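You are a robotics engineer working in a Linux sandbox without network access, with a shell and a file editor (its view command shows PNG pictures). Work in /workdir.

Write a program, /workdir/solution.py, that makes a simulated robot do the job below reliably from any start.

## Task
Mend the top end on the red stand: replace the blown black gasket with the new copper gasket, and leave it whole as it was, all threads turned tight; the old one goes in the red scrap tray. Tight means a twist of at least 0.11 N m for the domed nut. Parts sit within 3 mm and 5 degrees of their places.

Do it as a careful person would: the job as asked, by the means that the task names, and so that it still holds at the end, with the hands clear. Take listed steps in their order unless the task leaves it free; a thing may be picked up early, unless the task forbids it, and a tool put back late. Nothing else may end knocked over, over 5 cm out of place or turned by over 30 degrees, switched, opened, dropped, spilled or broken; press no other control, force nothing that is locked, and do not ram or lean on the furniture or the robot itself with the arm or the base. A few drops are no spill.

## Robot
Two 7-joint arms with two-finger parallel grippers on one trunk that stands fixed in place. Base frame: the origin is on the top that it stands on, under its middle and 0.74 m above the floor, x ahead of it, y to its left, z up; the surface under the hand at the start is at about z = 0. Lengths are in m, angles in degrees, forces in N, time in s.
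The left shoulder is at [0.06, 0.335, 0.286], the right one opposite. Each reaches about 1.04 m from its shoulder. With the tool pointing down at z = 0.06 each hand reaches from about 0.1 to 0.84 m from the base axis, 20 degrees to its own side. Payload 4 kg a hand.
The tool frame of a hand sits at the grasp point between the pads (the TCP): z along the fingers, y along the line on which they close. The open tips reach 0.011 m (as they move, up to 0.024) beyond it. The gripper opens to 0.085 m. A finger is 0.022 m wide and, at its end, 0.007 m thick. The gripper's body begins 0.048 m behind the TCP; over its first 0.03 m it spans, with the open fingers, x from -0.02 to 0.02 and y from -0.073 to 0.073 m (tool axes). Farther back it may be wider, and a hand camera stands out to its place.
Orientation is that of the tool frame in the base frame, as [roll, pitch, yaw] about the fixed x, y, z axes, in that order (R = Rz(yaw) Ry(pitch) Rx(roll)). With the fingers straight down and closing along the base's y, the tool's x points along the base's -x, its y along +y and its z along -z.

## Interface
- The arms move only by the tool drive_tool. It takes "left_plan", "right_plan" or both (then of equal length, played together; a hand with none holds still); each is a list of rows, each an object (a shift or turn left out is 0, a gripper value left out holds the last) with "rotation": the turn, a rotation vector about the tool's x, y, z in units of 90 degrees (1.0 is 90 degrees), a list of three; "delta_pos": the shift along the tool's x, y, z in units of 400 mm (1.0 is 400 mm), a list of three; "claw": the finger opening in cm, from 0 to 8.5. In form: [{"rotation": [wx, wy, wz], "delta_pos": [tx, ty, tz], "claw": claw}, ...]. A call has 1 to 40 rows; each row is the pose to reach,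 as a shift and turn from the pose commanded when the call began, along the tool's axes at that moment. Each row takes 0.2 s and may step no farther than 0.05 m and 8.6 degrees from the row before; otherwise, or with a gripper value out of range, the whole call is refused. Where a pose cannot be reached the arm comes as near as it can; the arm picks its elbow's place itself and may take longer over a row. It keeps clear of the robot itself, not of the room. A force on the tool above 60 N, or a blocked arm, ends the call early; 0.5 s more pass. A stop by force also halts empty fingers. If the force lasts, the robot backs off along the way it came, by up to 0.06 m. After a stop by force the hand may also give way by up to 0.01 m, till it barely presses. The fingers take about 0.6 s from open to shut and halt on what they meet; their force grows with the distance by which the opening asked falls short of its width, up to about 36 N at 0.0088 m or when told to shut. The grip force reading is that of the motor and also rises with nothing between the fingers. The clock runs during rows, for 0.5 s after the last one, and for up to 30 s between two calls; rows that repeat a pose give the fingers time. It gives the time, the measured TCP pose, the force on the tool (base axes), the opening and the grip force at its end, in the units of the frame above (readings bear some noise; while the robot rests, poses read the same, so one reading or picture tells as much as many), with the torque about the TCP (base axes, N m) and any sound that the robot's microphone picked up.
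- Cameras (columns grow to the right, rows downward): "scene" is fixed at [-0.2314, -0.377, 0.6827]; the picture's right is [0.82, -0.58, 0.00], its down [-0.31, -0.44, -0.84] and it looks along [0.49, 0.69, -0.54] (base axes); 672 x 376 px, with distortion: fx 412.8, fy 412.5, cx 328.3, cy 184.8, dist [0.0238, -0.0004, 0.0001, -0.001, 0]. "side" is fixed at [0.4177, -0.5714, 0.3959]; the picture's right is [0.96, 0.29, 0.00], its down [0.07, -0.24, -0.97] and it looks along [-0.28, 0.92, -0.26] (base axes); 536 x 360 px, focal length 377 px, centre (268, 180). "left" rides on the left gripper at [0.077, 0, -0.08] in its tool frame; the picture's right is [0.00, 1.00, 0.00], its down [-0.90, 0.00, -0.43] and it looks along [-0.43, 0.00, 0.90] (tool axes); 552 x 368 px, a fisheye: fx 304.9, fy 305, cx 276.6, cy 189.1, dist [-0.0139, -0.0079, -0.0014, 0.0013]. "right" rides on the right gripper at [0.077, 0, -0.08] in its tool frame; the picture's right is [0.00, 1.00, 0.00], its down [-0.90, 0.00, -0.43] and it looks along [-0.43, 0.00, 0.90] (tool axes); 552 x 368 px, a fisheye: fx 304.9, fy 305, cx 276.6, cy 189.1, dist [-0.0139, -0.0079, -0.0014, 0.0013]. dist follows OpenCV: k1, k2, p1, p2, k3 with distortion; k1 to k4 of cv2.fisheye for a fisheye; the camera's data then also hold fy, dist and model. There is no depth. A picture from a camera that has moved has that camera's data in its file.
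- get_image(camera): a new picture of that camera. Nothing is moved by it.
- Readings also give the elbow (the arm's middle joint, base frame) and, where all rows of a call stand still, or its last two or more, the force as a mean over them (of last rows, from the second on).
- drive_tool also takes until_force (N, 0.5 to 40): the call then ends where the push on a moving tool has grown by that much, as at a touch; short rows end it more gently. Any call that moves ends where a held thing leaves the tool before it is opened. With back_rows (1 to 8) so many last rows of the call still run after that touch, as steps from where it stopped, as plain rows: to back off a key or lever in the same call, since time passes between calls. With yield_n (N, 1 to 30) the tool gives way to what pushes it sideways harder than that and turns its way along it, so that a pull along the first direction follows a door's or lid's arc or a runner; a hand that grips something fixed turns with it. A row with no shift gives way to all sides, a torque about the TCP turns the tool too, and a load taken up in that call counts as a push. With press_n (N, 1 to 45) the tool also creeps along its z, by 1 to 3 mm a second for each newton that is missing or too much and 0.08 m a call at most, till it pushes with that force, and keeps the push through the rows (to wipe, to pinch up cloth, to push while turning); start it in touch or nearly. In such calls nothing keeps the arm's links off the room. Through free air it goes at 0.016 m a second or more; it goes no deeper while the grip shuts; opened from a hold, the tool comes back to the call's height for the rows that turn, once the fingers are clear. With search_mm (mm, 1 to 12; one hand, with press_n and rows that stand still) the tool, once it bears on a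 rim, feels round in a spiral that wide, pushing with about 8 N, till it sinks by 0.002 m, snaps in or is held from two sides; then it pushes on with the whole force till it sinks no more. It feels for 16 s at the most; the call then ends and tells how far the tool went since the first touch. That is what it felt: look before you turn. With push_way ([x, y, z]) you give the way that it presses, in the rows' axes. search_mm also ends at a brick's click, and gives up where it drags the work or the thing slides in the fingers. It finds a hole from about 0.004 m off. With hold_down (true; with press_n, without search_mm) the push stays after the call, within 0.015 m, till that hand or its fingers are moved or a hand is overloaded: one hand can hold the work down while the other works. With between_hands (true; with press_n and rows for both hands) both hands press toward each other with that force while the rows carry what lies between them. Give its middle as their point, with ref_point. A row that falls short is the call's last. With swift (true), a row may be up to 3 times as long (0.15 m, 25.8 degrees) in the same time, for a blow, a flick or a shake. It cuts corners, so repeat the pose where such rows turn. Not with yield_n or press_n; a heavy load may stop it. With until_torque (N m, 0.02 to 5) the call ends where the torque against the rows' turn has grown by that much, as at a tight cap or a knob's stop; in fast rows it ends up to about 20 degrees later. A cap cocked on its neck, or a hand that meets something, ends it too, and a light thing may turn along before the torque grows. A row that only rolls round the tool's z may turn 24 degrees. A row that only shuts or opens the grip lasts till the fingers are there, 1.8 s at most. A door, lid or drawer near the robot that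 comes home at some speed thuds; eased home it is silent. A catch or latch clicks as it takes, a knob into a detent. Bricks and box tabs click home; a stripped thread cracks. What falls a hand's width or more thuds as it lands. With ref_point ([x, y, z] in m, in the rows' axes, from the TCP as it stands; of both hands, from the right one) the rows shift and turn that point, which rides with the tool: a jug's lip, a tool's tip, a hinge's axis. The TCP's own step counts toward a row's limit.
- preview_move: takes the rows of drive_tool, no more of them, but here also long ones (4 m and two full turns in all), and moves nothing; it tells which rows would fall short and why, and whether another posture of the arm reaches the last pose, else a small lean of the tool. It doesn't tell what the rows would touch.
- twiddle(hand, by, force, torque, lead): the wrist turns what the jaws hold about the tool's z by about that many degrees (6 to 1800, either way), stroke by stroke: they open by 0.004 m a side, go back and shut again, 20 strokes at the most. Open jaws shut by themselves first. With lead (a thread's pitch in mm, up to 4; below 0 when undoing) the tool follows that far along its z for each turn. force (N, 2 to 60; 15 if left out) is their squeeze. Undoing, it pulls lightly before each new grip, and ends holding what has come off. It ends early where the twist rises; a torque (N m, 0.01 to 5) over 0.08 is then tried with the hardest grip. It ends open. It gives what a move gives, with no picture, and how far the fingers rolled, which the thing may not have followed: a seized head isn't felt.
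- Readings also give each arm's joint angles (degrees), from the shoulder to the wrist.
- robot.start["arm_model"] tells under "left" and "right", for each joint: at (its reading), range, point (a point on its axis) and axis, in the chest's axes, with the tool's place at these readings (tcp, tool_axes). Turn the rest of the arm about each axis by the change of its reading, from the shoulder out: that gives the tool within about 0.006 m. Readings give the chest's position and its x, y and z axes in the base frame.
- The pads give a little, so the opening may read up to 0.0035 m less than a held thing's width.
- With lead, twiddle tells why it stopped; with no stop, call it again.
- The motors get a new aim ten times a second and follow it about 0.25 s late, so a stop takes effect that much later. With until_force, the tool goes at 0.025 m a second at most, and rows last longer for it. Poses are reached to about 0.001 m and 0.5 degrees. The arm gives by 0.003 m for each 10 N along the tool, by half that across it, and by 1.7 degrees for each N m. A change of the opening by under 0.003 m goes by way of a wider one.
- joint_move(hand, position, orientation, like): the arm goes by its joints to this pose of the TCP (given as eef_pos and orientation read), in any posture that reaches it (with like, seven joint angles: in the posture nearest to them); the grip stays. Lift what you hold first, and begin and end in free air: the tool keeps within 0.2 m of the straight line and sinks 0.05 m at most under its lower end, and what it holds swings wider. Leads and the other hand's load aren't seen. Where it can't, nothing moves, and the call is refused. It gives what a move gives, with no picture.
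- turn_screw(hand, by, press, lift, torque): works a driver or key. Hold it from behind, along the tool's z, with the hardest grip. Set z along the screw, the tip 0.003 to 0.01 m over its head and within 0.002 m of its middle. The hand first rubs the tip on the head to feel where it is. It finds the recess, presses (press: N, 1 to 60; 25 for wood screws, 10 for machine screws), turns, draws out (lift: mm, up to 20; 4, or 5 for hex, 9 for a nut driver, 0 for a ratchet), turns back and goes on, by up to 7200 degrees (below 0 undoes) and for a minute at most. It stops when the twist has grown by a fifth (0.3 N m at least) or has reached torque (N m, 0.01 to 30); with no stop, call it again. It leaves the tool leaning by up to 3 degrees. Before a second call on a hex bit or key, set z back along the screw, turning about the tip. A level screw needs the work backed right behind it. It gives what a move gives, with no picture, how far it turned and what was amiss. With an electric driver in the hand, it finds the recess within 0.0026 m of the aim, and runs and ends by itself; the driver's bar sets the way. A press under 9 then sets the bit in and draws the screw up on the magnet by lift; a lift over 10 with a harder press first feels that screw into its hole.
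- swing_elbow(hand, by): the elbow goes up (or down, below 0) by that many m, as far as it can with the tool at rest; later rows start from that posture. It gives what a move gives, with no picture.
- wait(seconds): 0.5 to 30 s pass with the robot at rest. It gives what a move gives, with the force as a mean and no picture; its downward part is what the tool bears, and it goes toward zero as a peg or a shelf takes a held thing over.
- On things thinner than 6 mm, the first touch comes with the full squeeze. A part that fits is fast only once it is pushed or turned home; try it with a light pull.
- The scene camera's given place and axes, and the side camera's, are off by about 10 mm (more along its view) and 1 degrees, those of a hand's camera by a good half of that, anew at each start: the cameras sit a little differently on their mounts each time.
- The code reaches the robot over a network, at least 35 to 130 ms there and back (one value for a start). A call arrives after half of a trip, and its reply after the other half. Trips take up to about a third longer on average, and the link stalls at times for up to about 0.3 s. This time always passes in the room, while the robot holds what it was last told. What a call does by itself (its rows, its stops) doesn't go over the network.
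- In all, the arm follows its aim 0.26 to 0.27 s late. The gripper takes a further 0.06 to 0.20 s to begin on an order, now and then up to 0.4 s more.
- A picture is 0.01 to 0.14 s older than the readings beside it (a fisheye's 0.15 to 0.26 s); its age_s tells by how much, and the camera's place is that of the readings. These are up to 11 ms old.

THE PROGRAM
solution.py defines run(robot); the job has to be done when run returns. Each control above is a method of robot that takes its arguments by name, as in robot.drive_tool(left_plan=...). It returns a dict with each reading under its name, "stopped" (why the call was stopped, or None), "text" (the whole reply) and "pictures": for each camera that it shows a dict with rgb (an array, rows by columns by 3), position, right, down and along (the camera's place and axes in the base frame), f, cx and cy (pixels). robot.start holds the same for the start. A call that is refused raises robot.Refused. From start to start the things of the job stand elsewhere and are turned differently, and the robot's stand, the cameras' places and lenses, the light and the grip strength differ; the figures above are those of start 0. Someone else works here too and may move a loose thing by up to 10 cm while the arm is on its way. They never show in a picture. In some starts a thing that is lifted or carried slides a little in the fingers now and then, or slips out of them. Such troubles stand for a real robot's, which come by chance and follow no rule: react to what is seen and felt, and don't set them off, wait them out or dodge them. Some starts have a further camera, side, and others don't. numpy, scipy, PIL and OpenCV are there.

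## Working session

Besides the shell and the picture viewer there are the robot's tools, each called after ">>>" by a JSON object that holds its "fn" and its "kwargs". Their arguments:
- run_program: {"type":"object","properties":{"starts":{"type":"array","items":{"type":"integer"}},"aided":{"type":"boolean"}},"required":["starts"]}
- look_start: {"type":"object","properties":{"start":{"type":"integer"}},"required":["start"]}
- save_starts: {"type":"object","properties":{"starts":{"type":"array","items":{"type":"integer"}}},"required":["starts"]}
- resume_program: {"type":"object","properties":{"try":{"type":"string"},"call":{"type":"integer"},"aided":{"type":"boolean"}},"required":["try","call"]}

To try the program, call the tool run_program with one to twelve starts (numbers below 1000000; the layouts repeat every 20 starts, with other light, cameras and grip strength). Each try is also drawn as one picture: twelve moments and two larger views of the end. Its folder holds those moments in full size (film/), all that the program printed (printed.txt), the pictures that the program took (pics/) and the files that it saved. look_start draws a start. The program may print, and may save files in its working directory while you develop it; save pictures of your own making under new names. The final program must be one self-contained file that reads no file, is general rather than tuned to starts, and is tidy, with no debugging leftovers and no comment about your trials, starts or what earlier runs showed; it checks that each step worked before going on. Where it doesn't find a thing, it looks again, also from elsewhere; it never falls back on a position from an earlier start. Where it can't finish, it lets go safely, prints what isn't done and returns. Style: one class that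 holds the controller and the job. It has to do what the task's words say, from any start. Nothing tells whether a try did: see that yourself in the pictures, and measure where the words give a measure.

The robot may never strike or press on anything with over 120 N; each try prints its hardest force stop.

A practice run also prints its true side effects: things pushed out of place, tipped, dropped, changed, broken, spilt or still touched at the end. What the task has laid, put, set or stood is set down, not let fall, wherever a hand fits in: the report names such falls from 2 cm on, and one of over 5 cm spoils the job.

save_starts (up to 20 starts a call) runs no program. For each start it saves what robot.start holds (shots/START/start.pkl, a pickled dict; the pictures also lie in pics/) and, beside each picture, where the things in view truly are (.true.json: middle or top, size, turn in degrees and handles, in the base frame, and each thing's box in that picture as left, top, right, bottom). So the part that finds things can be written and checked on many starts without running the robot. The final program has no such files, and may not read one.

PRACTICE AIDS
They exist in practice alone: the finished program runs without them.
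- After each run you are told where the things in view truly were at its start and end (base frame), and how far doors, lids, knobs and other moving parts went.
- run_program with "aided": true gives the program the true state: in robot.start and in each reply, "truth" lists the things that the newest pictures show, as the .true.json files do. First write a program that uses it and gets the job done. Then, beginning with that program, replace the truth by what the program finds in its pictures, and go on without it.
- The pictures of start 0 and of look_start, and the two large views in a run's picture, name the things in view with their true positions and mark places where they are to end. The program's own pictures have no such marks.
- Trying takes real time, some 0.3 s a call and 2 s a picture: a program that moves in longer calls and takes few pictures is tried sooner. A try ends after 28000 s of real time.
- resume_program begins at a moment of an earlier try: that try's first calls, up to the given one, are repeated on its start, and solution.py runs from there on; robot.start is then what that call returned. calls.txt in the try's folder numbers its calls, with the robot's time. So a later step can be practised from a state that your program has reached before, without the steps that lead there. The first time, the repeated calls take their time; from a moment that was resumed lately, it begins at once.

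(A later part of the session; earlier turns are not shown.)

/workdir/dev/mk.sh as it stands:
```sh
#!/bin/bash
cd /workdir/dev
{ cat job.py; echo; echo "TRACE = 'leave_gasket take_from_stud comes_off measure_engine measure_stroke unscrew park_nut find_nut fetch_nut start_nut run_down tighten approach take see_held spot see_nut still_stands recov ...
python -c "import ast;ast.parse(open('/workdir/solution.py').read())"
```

```bash
cd /workdir/dev; sed -n 900,1365p job.py
```

```text
                self.park_nut(nut)
            elif nut['name'] not in self.taken:
                self.recover_nut(nut, [])

    def nut_room(self, place, heading, lean):
        """What room the hand and the open fingers have to spare for taking a nut here, on the bench or on the engine."""
        corners = place + np.array([(x, y, 0) for x in (-0.011, 0, 0.011) for y in (-0.021, 0.021)]) @ turn('z', heading).T
        if place[2] == 0:
            hand, fingers = self.air_room(place[None], heading, lean)[0], self.clearance('ground', corners)
        else:
            hand, fingers = 1 if lean == 0 else -1, np.min([apart(corners, nut['stud']) for nut in self.nuts], axis=0) - 0.011
        for nut in self.nuts:
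            if nut['name'] in self.taken:
                fingers = np.minimum(fingers, apart(corners, nut['place']) - 0.009)
        return min(hand, 0.006), np.clip(fingers, 0, 0.006).mean()

    def nut_grasps(self, place, avoid):
        """The hand's poses that can take a nut at this place, the best first.

        Over bare bench these include, last, those that come close to something that may or may not be tall."""
        merits, bare = {}, place[2] == 0 and self.clearance('ground', place[None])[0] > 0
        for heading, lean in itertools.product(ALL_ROUND, (0, -20, 20)):
            hand, fingers = self.nut_room(place, heading, lean)
            if hand > -0.002 or bare and self.air_room(place[None], heading, lean, 'solid')[0] > 0:
                merits[heading, lean] = (min(hand, 3 * hand) + 4 * fingers - 0.0001 * abs(lean)
                                         - 0.01 * sum(abs(wrap(heading - other, 180)) < 25 for other in avoid))
        return (pinching(place + up(NUT_GRIP), *way) for way in sorted(merits, key=merits.get, reverse=True))

    def hover_over_nut(self, hand):
        """Comes down gently to look at a nut from over the grasp. False if something is in the way."""
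        hover = hand[0] + up(0.052)
        self.travel(level(hover, max(hover[2] + 0.01, RISE_HEIGHT)), *hand[1:], opening=0.03)
        return not self.feel(hover, 5)

    def suspects(self, last):
        """Yields places where a nut may be: its last place, if any, then where the engine's top or the bench has changed.

        The bench has also changed where the gaskets went and came from; those places come last."""
        yield from last
        gaskets = np.array([self.poses[name][0] for name in (OLD_GASKET['name'], 'rest')])
        for least in (0.13, 0.08):
            pairs = [(self.look_from([before['hand']]), before) for before in self.overviews]
            pairs = [pair for pair in pairs if pair[0]]
            for place in self.changes(pairs, NUT_SEAT, 0.18):
                if (np.abs((place - self.engine[0]) @ self.engine[1])[:2] < (0.036, 0.042)).all():
                    yield place
            yield from sorted(self.changes(pairs, 0, least), key=lambda place: apart(gaskets, place).min() < 0.08)[:12]

    def find_nut(self, nut, failures):
        """The pose of the nut, with the hand left hovering over it; None if it is nowhere to be seen.

        `failures` holds the place and heading of each grasp that has failed so far."""
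        others = [other['stud'] for other in self.nuts] + [other['place'] for other in self.nuts if other['name'] in self.taken]
        for place in self.suspects([] if failures else [nut['place']]):
            for _ in range(2):
                avoid = [heading for where, heading in failures if apart(where, place) < 0.012]
                if len(avoid) > 2 or any(apart(place, other) < 0.011 for other in others):
                    break
                self.untwist()
                hand = self.first_reachable(self.nut_grasps(place, avoid))
                pose = hand and self.hover_over_nut(hand) and self.see_nut(self.look(), place, 0.4, others)
                if not pose:
                    break
                if apart(pose[0], place) < 0.011:
                    return pose
                place = pose[0]
        return None

    def pinch_nut(self, hand):
        """Feels down to whatever the nut lies on and grips it there, any way up. False if that failed."""
        self.move(level(hand[0], self.place[2]))
        self.settle()
        self.feel(hand[0] - up(0.01), 3)
        self.move(self.place + up(0.0015))
        self.grip(0.0)
        if 0.012 < self.opening() < 0.022 and not self.feel(self.place + up(0.01), 8):
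            return True
        self.grip(0.03)
        return False

    def right_nut(self, nut, pose, failures):
        """Takes the nut below the hand to a free place. True if it stands upright there.

        One on its side is taken with the hand leaning toward its dome and set down leaning the other way;
        where there is no room for that, it is first laid where there is."""
        hand, need, lean = pinching(pose[0] + up(NUT_GRIP), self.heading, self.lean), NUT_ROOM, self.lean
        if tilt(pose) > 45:
            dome = bearing(pose[1][:, 2])
            room, fingers = self.nut_room(pose[0], dome, -20)
            lifting = room > -0.002 and fingers > 0.0055 and not failures and self.first_reachable(
                [pinching(pose[0] + level(0.003 * pose[1][:, 2], NUT_GRIP), dome, -20)])
            if lifting:
                self.hover_over_nut(lifting)
                hand, lean = lifting, 50
            else:
                need = {**NUT_ROOM, 'next': [(dome - self.heading, -20)]}
        if not self.pinch_nut(hand):
            failures.append((pose[0], self.heading))
            return False
        failures.clear()
        return self.stand_nut(nut, need, lean)

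    def recover_nut(self, nut, failures):
        """Finds a nut that is not as it was left, be it back on its stud, and stands it on a free place."""
        print(f'{nut["name"]} is not where it should be: looking for it.')
        for _ in range(2 * ATTEMPTS):
            self.taken.pop(nut['name'], None)
            nut['centred'] = False
            on_stud = apart(nut['place'], nut['stud']) < 0.05 and not failures and self.take_from_stud(nut, THREAD_START)
            pose = not on_stud and self.find_nut(nut, failures)
            if not (on_stud or pose or self.take_from_stud(nut, THREAD_START)):
                raise RuntimeError(f'{nut["name"]} is nowhere to be seen')
            if self.right_nut(nut, pose, failures) if pose else self.stand_nut(nut):
                return
        raise RuntimeError(f'{nut["name"]} cannot be stood upright')

    def fetch_nut(self, nut):
        """Picks the nut up from the bench, on the tool's axis. False if that failed."""
        if not self.still_stands(nut):
            self.recover_nut(nut, [])
            return False
        self.taken.pop(nut['name'], None)
        self.travel(level(nut['place'], 0.048), self.heading)
        if not self.feel(level(nut['place'], NUT_GRIP), 6):
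            self.grip(0.0)
            if not nut['centred']:
                self.centre_nut()
            if self.holds(NUT_WIDTH):
                return True
        self.put_down()
        self.recover_nut(nut, [(nut['place'], self.heading)])
        return False

    def centre_nut(self):
        """Shuts the fingers on the standing nut from other sides, which slides it onto the tool's axis."""
        middle, place = self.heading, self.place[None]
        for heading in (middle + 60, middle - 60, middle):
            room = min(self.air_room(place, heading), self.ground_room(place, heading, NUT_ROOM) + 0.006)
            if heading == middle or room > 0 and self.reach([(self.place, heading, 0, None)]):
                self.drive(self.regrip(self.place, heading))

    def start_nut(self, nut):
        """Sets the held nut over the tip of its stud. False if it does not sink onto the thread."""
        sunk = THREAD_START + NUT_GRIP + 0.002
        self.measure_stroke(nut)
        if not (self.holds(NUT_WIDTH) and self.move(self.place, nut['high'])
                and self.travel(level(nut['stud'], STUD_TOP + NUT_GRIP + 0.007), nut['high'])):
            return False
        self.feel(level(nut['stud'], sunk - 0.008), 3)
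        if self.holds(NUT_WIDTH) and self.tool()[0][2] > sunk:
            self.drive([(*self.here(), None)] * 3, press_n=5, search_mm=3)
        return self.holds(NUT_WIDTH) and self.tool()[0][2] < sunk + 0.002 and apart(self.place, nut['stud']) < 0.004

    def run_down(self, nut):
        """Turns the started nut down until it resists. Gives the degrees turned, or 0 if the thread did not take."""
        stroke = nut['high'] - nut['low']
        way = [(level(nut['stud'], self.place[2]), nut['high'], 0, None)]
        for turned in np.arange(stroke, 3300, stroke):
            end = level(nut['stud'], max(THREAD_START - PITCH * turned / 360, NUT_SEAT) + NUT_GRIP)
            self.drive(way)
            if not self.drive(self.line(self.here(), (end - up(0.0006), nut['low'], 0)), until_torque=0.1):
                turned -= self.heading - nut['low']
                if turned > 1800 or self.tighten(nut) >= TORQUE_ENOUGH:
                    return turned
            if not self.holds(NUT_WIDTH) or turned - stroke < 600 <= turned and self.comes_off(nut):
                return 0
            way = self.regrip(end, nut['high'])
        return 0

    def tighten(self, nut):
        """Turns the gripped nut on in small steps until the twist is reached or the jaws begin to give.

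        Gives the highest twist that lasted for three steps."""
        place, twists, narrowest = level(nut['stud'], self.place[2]), [], self.opening()
        for _ in range(36):
            if self.heading - 4 < nut['low']:
                self.drive(self.regrip(place, self.heading + 60))
            self.drive([(place, self.heading - 4, 0, None)] * 2)
            twists.append(self.reading['right_moment'][2])
            narrowest = min(narrowest, self.opening())
            giving = narrowest < NUT_WIDTH + 0.0005 and self.opening() > narrowest + 0.001
            if len(twists) >= 3 and (np.mean(twists[-3:]) > TORQUE_AIM or giving):
                break
        nut['flats'] = self.heading + 12
        return float(np.convolve(twists, np.ones(3) / 3, 'valid').max()) if self.holds(NUT_WIDTH) else 0.0

    def put_on_nut(self, nut):
        for _ in range(2 * ATTEMPTS):
            if not self.fetch_nut(nut):
                continue
            turned = self.start_nut(nut) and self.run_down(nut)
            if turned > 1800:
                self.drive(self.regrip(level(nut['stud'], NUT_SEAT + NUT_GRIP), self.heading))
                self.tighten(nut)
                self.release()
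                del nut['place']
                return
            if self.holds(NUT_WIDTH) and apart(self.place, nut['stud']) < 0.004 and not self.comes_off(nut):
                self.unscrew(nut, self.tool()[0][2] - NUT_GRIP - 0.001)
            self.park_nut(nut)
        raise RuntimeError(f'{nut["name"]} does not go onto its stud')

    def put_on_nuts(self):
        for nut in self.nuts:
            if 'place' in nut:
                self.put_on_nut(nut)

    def check_nuts(self):
        """Goes over all nuts crosswise once more, now that the head is drawn down, and measures their twist."""
        for nut in self.nuts:
            for _ in range(3):
                self.travel(level(nut['stud'], 0.225), nut['high'] - (nut['high'] - nut['flats']) % 60, opening=NUT_OPEN)
                self.feel(level(nut['stud'], NUT_SEAT + NUT_GRIP), 8)
                self.grip(0.0)
                twist = self.tighten(nut)
                self.release()
                if twist >= TORQUE_ENOUGH:
                    print(f'{nut["name"]} is tight: {twist:.2f} N m')
                    break
            else:
                raise RuntimeError(f'{nut["name"]} bears only {twist:.2f} N m')

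    # ---------------------------------------------------------------- head and gaskets

    @staticmethod
    def head_headings(pose):
        return bearing(pose[1][:, 1]) + np.array([0, 180])

    def grasps(self, model, pose):
        """Yields the hand's poses that can take the part, the best first."""
        if model is HEAD:
            for heading in self.head_headings(pose):
                yield pose[0] + pose[1] @ HEAD_GRIP, heading, 0
            return
        heading, tab = bearing(pose[1][:, 0]) + 90, pose[0] + pose[1] @ TAB_GRIP
        if tab[2] < 0.012:    # lying flat, it is caught between the corners of the pads
            corner = level(pose[0] + pose[1] @ (0, -0.058, 0), np.clip(tab[2], 0.002, 0.004) - 0.007)
            for lean in (15, 20, 10):
                yield corner - tool_axes(heading, lean) @ (-0.011, 0, tip_reach(TAB_WIDTH)), heading, lean
            return
        for lean in (15, 10, 5, 0):
            yield tab - PINCH * tool_axes(heading, lean)[:, 2], heading, lean

    def approach(self, model):
        """Hovers over the part's grip, having seen the part from there or else from afar. Gives its pose and the grasp."""
        seen_from_afar = False
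        for _ in range(ATTEMPTS):
            self.untwist()
            pose = self.poses[model['name']]
            hand = self.first_reachable(self.grasps(model, pose))
            over = hand and self.first_reachable(
                (level(hand[0], max(hand[0][2] + lift, 0.22 if apart(hand[0], self.engine[0]) < 0.1 else 0)), *hand[1:])
                for lift in (0.085, 0.055))
            if over:
                self.travel(*over, opening=HEAD_OPEN if model is HEAD else TAB_OPEN)
                if seen_from_afar:
                    return pose, hand
            seen = self.find(model, *([self.look()] if over else []))
            if over and np.linalg.norm(seen[0] - pose[0]) < 0.012:
                seen_from_afar = apart(self.place, hand[0]) > 0.001
                hand = not seen_from_afar and self.first_reachable(self.grasps(model, seen))
                if hand and abs(hand[1] - self.heading) < 7:
                    return seen, hand
        raise RuntimeError(f'the {model["name"]} is out of reach')

    def take(self, model, pose, hand):
        """Grips the part below the hovering hand and lifts it clear. False if it is not in the fingers then."""
        width, force, leeway = (HEAD_WIDTH, 15, 0.007) if model is HEAD else (TAB_WIDTH, 6, 0.012)
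        self.move(level(hand[0], self.place[2]), *hand[1:])
        self.settle()
        touched = self.feel(hand[0], force / 2 + 1)
        if touched and self.place[2] > hand[0][2] + leeway:
            self.move(self.place + up(0.05))
            return False
        if model is OLD_GASKET and self.seated(pose, GASKET_SEAT):
            close = self.best_fit(self.look(), model, [self.gasket_seat], 'xyZ')
            if close and apart(close[0], self.engine[0]) < 0.002:
                self.gasket_seat = pose = close
        flat = touched and model is not HEAD
        if flat:    # pressed down and squeezed gently at first, or the pads would ride up over the tab
            self.move(self.place - up(0.002))
        self.grip(width - 0.003 if flat else 0.0)
        self.note_held(model, pose)
        if flat or self.holds(width):
            self.feel(self.place + up(0.012), 10 + force)
        if flat:
            self.grip(0.0)
        if self.holds(width) and apart(pose[0], self.engine[0]) < 0.03:
            if model is HEAD and self.seated(self.poses[OLD_GASKET['name']], GASKET_SEAT):
                self.leave_gasket()
            clear = self.place + up(STUD_TOP + 0.014 - self.held_pose()[0][2] + 0.07 * np.sin(np.radians(tilt(pose))))
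            for _ in range(ATTEMPTS):
                if not self.feel(clear, force) or not self.holds(width):
                    break
        if self.holds(width) and self.see_held() and (apart(pose[0], self.engine[0]) > 0.03
                                                      or self.held_pose()[0][2] > STUD_TOP + 0.004):
            return True
        self.put_down()
        return False

    def leave_gasket(self):
        """Raises the held head most of the way up the studs. If the old gasket comes along, starts over."""
        low, heading = self.place, self.heading
        rim = self.gasket_seat[0] + GASKET_RIM @ self.gasket_seat[1].T
        for _ in range(ATTEMPTS):
            self.feel(low + up(0.06), 15)
            view = self.look()
            shown = self.project(view, rim[self.visible(view, rim)])
            if not self.holds(HEAD_WIDTH) or not len(shown) or np.median(self.sample(view, shown[None])) < DARK:
                return
            self.feel(low - up(0.014), 8)
            self.feel(low - up(0.008), 25)
            self.drive([(self.place + (x, y, 0), heading + angle, 0, None) for x, y, angle in (
                (0.002, 0, 0), (-0.002, 0, 0), (0, 0.002, 0), (0, -0.002, 0), (0, 0, 3), (0, 0, -3), (0, 0, 0)) for _ in range(3)])

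    def seated(self, pose, height):
        return (np.linalg.norm(pose[0] - self.engine[0] - up(height)) < 0.003
                and Rotation.from_matrix(pose[1] @ self.engine[1].T).magnitude() < np.radians(4))

    def lower_onto_studs(self, seat, width, force):
        """Threads the held part over the studs and lets go of it on its seat. False if it did not get there."""
        hand = self.first_reachable([self.hand_for((level(seat[0], STUD_TOP + 0.016), seat[1]))])
        if not hand or not self.travel(*hand):
            return False
        for attempt in range(2 * ATTEMPTS):
            if not self.holds(width) or not self.see_held():
                return False
            place, heading, lean = self.hand_for(seat)
            height = self.held_pose()[0][2] - seat[0][2]
            if height < 0.003:
                self.release()
                return True
            self.move(place + up(height + (0.002 if attempt else -0.003)), heading, lean)
            if not attempt:
                self.settle()
            self.feel(place - up(0.004), force + attempt / 2)
            if self.holds(width) and attempt % 2 and self.held_pose()[0][2] > STUD_TOP - 0.006:
                self.drive([(*self.here(), None)] * 3, press_n=5, search_mm=4)
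                self.feel(level(self.place, place[2] - 0.004), force)
        return False

    def park_head(self):
        need = {**HEAD_ROOM, 'height': self.hang()}
        if not (self.holds(HEAD_WIDTH) and self.set_down(HEAD['name'], self.engine[0], need, [self.heading], self.lean, 8)):
            self.put_down()

    def take_off_head(self):
        for _ in range(2 * ATTEMPTS):
            pose, hand = self.approach(HEAD)
            if pose[0][2] < 0.01:
                self.taken[HEAD['name']] = pose[0], HEAD_ROOM['radius']
                return
            if self.take(HEAD, pose, hand):
                self.park_head()
        raise RuntimeError('the head does not come off')

    def put_on_head(self):
        for _ in range(2 * ATTEMPTS):
            pose, hand = self.approach(HEAD)
            if self.seated(pose, HEAD_SEAT):
                self.taken.pop(HEAD['name'], None)
                return
            if self.take(HEAD, pose, hand) and not self.lower_onto_studs(raised(self.engine, HEAD_SEAT), HEAD_WIDTH, 8):
                self.move(level(self.place, max(self.place[2], STUD_TOP + 0.014 + self.hang())), step=0.01)
                self.park_head()
        raise RuntimeError('the head does not go onto its seat')

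    def lay_in_tray(self):
        """Lays the held gasket flat in the tray, whichever way round the arm can. False if it is not let go there."""
        for attempt in range(ATTEMPTS):
            tray = self.find(TRAY) if attempt else self.poses[TRAY['name']]
            if not self.holds(TAB_WIDTH) or not self.see_held():
                return False
            ways = sorted((tray[1], tray[1] @ turn('z', 180)), key=lambda axes: -axes[:, 1] @ self.engine[1][:, 1])
            goals = [self.hand_for((level(tray[0], TRAY_FLOOR) + axes @ (0, 0.019, 0), axes)) for axes in ways]
            hand = self.first_reachable((place, heading, min(lean, most)) for most in (30, 8) for place, heading, lean in goals)
            if not hand:
                raise RuntimeError('the scrap tray is out of reach')
            if not self.travel(hand[0] + up(0.04), *hand[1:]):
                return False
            still = self.best_fit(self.look(), TRAY, [tray], 'xyZ')
            if still and apart(still[0], tray[0]) < 0.008:
                self.feel(hand[0] - up(0.003), 3)
                if not self.see_held():
                    return False
                if self.in_tray(self.held_pose()):
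                    self.release()
                    return True
        return False

    def in_tray(self, pose):
        tray = self.poses[TRAY['name']]
        outline = (pose[0] + OLD_GASKET['points'] @ pose[1].T - tray[0]) @ tray[1]
        return bool((np.abs(outline) < [0.061, 0.084, 0.02]).all())

    def scrap_old_gasket(self):
        for _ in range(2 * ATTEMPTS):
            pose, hand = self.approach(OLD_GASKET)
            if not self.take(OLD_GASKET, pose, hand):
                continue
            if not self.lay_in_tray():
                self.put_down()
            self.move(level(self.place, max(self.place[2], 0.2)))
            view = self.look()
            self.find(TRAY, view)
            if self.in_tray(self.find(OLD_GASKET, view)):
                return
        raise RuntimeError('the old gasket does not get into the tray')

    def put_on_new_gasket(self):
        for _ in range(2 * ATTEMPTS):
            pose, hand = self.approach(NEW_GASKET)
            if self.seated(pose, GASKET_SEAT):
                return
            if self.take(NEW_GASKET, pose, hand) and not self.lower_onto_studs(self.gasket_seat, TAB_WIDTH, 3):
                self.put_down()
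        raise RuntimeError('the new gasket does not go onto its seat')

    def inspect(self):
        """A last look from above, with the hand clear: the head on its seat, the old gasket in the tray."""
        self.move(level(self.place, 0.3))
        for view in self.look_around(self.engine[0]):
            pose = self.best_fit(view, ENGINE, [self.engine], 'xyzZ')
            if pose and self.seated(pose, 0):
                self.find(TRAY, view)
                if not self.in_tray(self.find(OLD_GASKET, view)):
                    self.scrap_old_gasket()
                return
        raise RuntimeError('the top end does not look whole')

    # ---------------------------------------------------------------- the job

    def repair(self):
        steps = [('find the parts', self.survey),
                 ('take off the nuts', self.take_off_nuts),
                 ('lift off the head', self.take_off_head),
                 ('put the old gasket in the scrap tray', self.scrap_old_gasket),
                 ('lay the new gasket', self.put_on_new_gasket),
                 ('put the head back', self.put_on_head),
                 ('screw on the nuts', self.put_on_nuts),
                 ('check that the nuts are tight', self.check_nuts),
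                 ('inspect the work', self.inspect)]
        for done, (name, step) in enumerate(steps):
            if not any(self.attempt(name, step) for _ in range(3)):
                print(f'Stopped. Not done: {", ".join(name for name, _ in steps[done:])}.')
                return
        print('The top end is mended.')

    def attempt(self, name, step):
        """Takes up a step where it stands. If it fails, lets go safely, draws the hand clear and gives False."""
        try:
            step()
            return True
        except (RuntimeError, self.robot.Refused) as trouble:
            print(f'Could not {name}: {trouble}.')
        try:
            self.adopt_measured_pose()
            self.put_down()
            self.go_home()
        except (RuntimeError, self.robot.Refused) as trouble:
            print(f'The hand could not be drawn clear: {trouble}.')
        return False


def run(robot):
    TopEndRepair(robot).repair()
```

```bash
cd /workdir/dev; cat tail.py; cp job.py job_v8.py; ./mk.sh; wc -l ../solution.py
```

```text
# ---- development logging (not part of the final program)
import pickle, sys, traceback, time
LOG = open('log.txt', 'w', buffering=1)
def fmt(x, d=1):
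    if isinstance(x, dict): return x.get('name', 'dict')
    if isinstance(x, tuple) and len(x) == 2 and getattr(x[1], 'shape', None) == (3, 3):
        return f'{fmt(x[0])}/{np.round(Rotation.from_matrix(x[1]).as_euler("xyz", degrees=True), 1).tolist()}'.replace(' ', '')
    if isinstance(x, np.ndarray) and x.shape == (3,): return str(np.round(x * 1000, d).tolist()).replace(' ', '')
    if isinstance(x, (tuple, list)) and len(x) < 5: return '(' + ' '.join(fmt(y) for y in x) + ')'
    if isinstance(x, (float, np.floating)): return f'{x:.3f}'
    if isinstance(x, (bool, np.bool_, int, str, type(None))): return str(x)
    return '.'
def chain():
    f, names = sys._getframe(2), []
    while f:
        if f.f_code.co_name in vars(TopEndRepair) and f.f_code.co_name not in ('repair', 'drive', 'move'): names.append(f.f_code.co_name)
        f = f.f_back
    return names
class Spy:
    def __init__(s, robot): s.r, s.start, s.Refused, s.n, s.last, s.k = robot, robot.start, robot.Refused, 0, robot.start, 0
    def __getattr__(s, name):
        def call(**kw):
            r = getattr(s.r, name)(**kw); s.k += 1
            if name == 'preview_move':
                if r.get('right hand would fall short'): print('      preview', len(kw['right_plan']), str(r['right hand would fall short'])[:110], file=LOG)
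            elif name == 'get_image':
                p = dict(r['pictures'][kw['camera']]); p.update({k: v for k, v in s.last.items() if k.startswith('right_') or k == 't'})
                p['truth'], p['tag'] = r.get('truth'), '.'.join(chain()[::-1][:-1][-2:]); pickle.dump(p, open(f'v{s.n:03d}.pkl', 'wb'))
                print(f'   PIC {s.n} {p["tag"]}', file=LOG); s.n += 1
            else:
                s.last = r; o = {k: v for k, v in kw.items() if k not in ('right_plan', 'position', 'orientation', 'like')}
                sound = {k[:24]: str(v)[:90] for k, v in r.items() if 'sound' in k or 'heard' in k or 'out of reach' in k}
                print(f'#{s.k} {r["t"]:.1f} {"<".join(chain()[:2])} n{len(kw.get("right_plan", []))} {fmt(np.array(r["right_eef_pos"]))} h{wrap(r["right_orientation"][2]):.1f} F{r["right_contact_force"]} M{r["right_moment"]} o{r["right_opening"]*1000:.1f} g{r["right_grasp_force"]} {o or ""} {"STOP " + r["stopped"][:110] if r["stopped"] else ""} {sound or ""} J{r["right_joint angles"]}'.replace(', ', ','), file=LOG)
            return r
        return call
def traced(name):
    inner = getattr(TopEndRepair, name)
    def outer(self, *a, **k):
        try: out = inner(self, *a, **k)
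        except Exception as e:
            print(f'  = {name} RAISED {e!r}', file=LOG); raise
        extra = ''
        if name == 'see_held' and self.held: extra = fmt(self.held_pose()) + ' rel ' + fmt(self.held[1:])
        if name == 'measure_engine' and self.engine: extra = fmt(self.engine) + str(self.mount.round(4)); pickle.dump((self.mount, self.engine, self.poses, self.bench, self.taken), open('state.pkl', 'wb'))
        if name in ('measure_stroke', 'park_nut', 'fetch_nut', 'still_stands'): extra = ' '.join(f'{k}={fmt(v)}' for k, v in a[0].items() if k != 'name')
        print(f'  = {name}({" ".join(fmt(x) for x in a if not (isinstance(x, dict) and "image" in x))}) -> {fmt(out)} {extra}', file=LOG)
        return out
    setattr(TopEndRepair, name, outer)
for _name in TRACE:
    if hasattr(TopEndRepair, _name): traced(_name)
def run(robot):
    try: TopEndRepair(Spy(robot)).repair()
    except Exception:
        print(traceback.format_exc()[-900:]); print(traceback.format_exc(), file=LOG)
1423 ../solution.py
```

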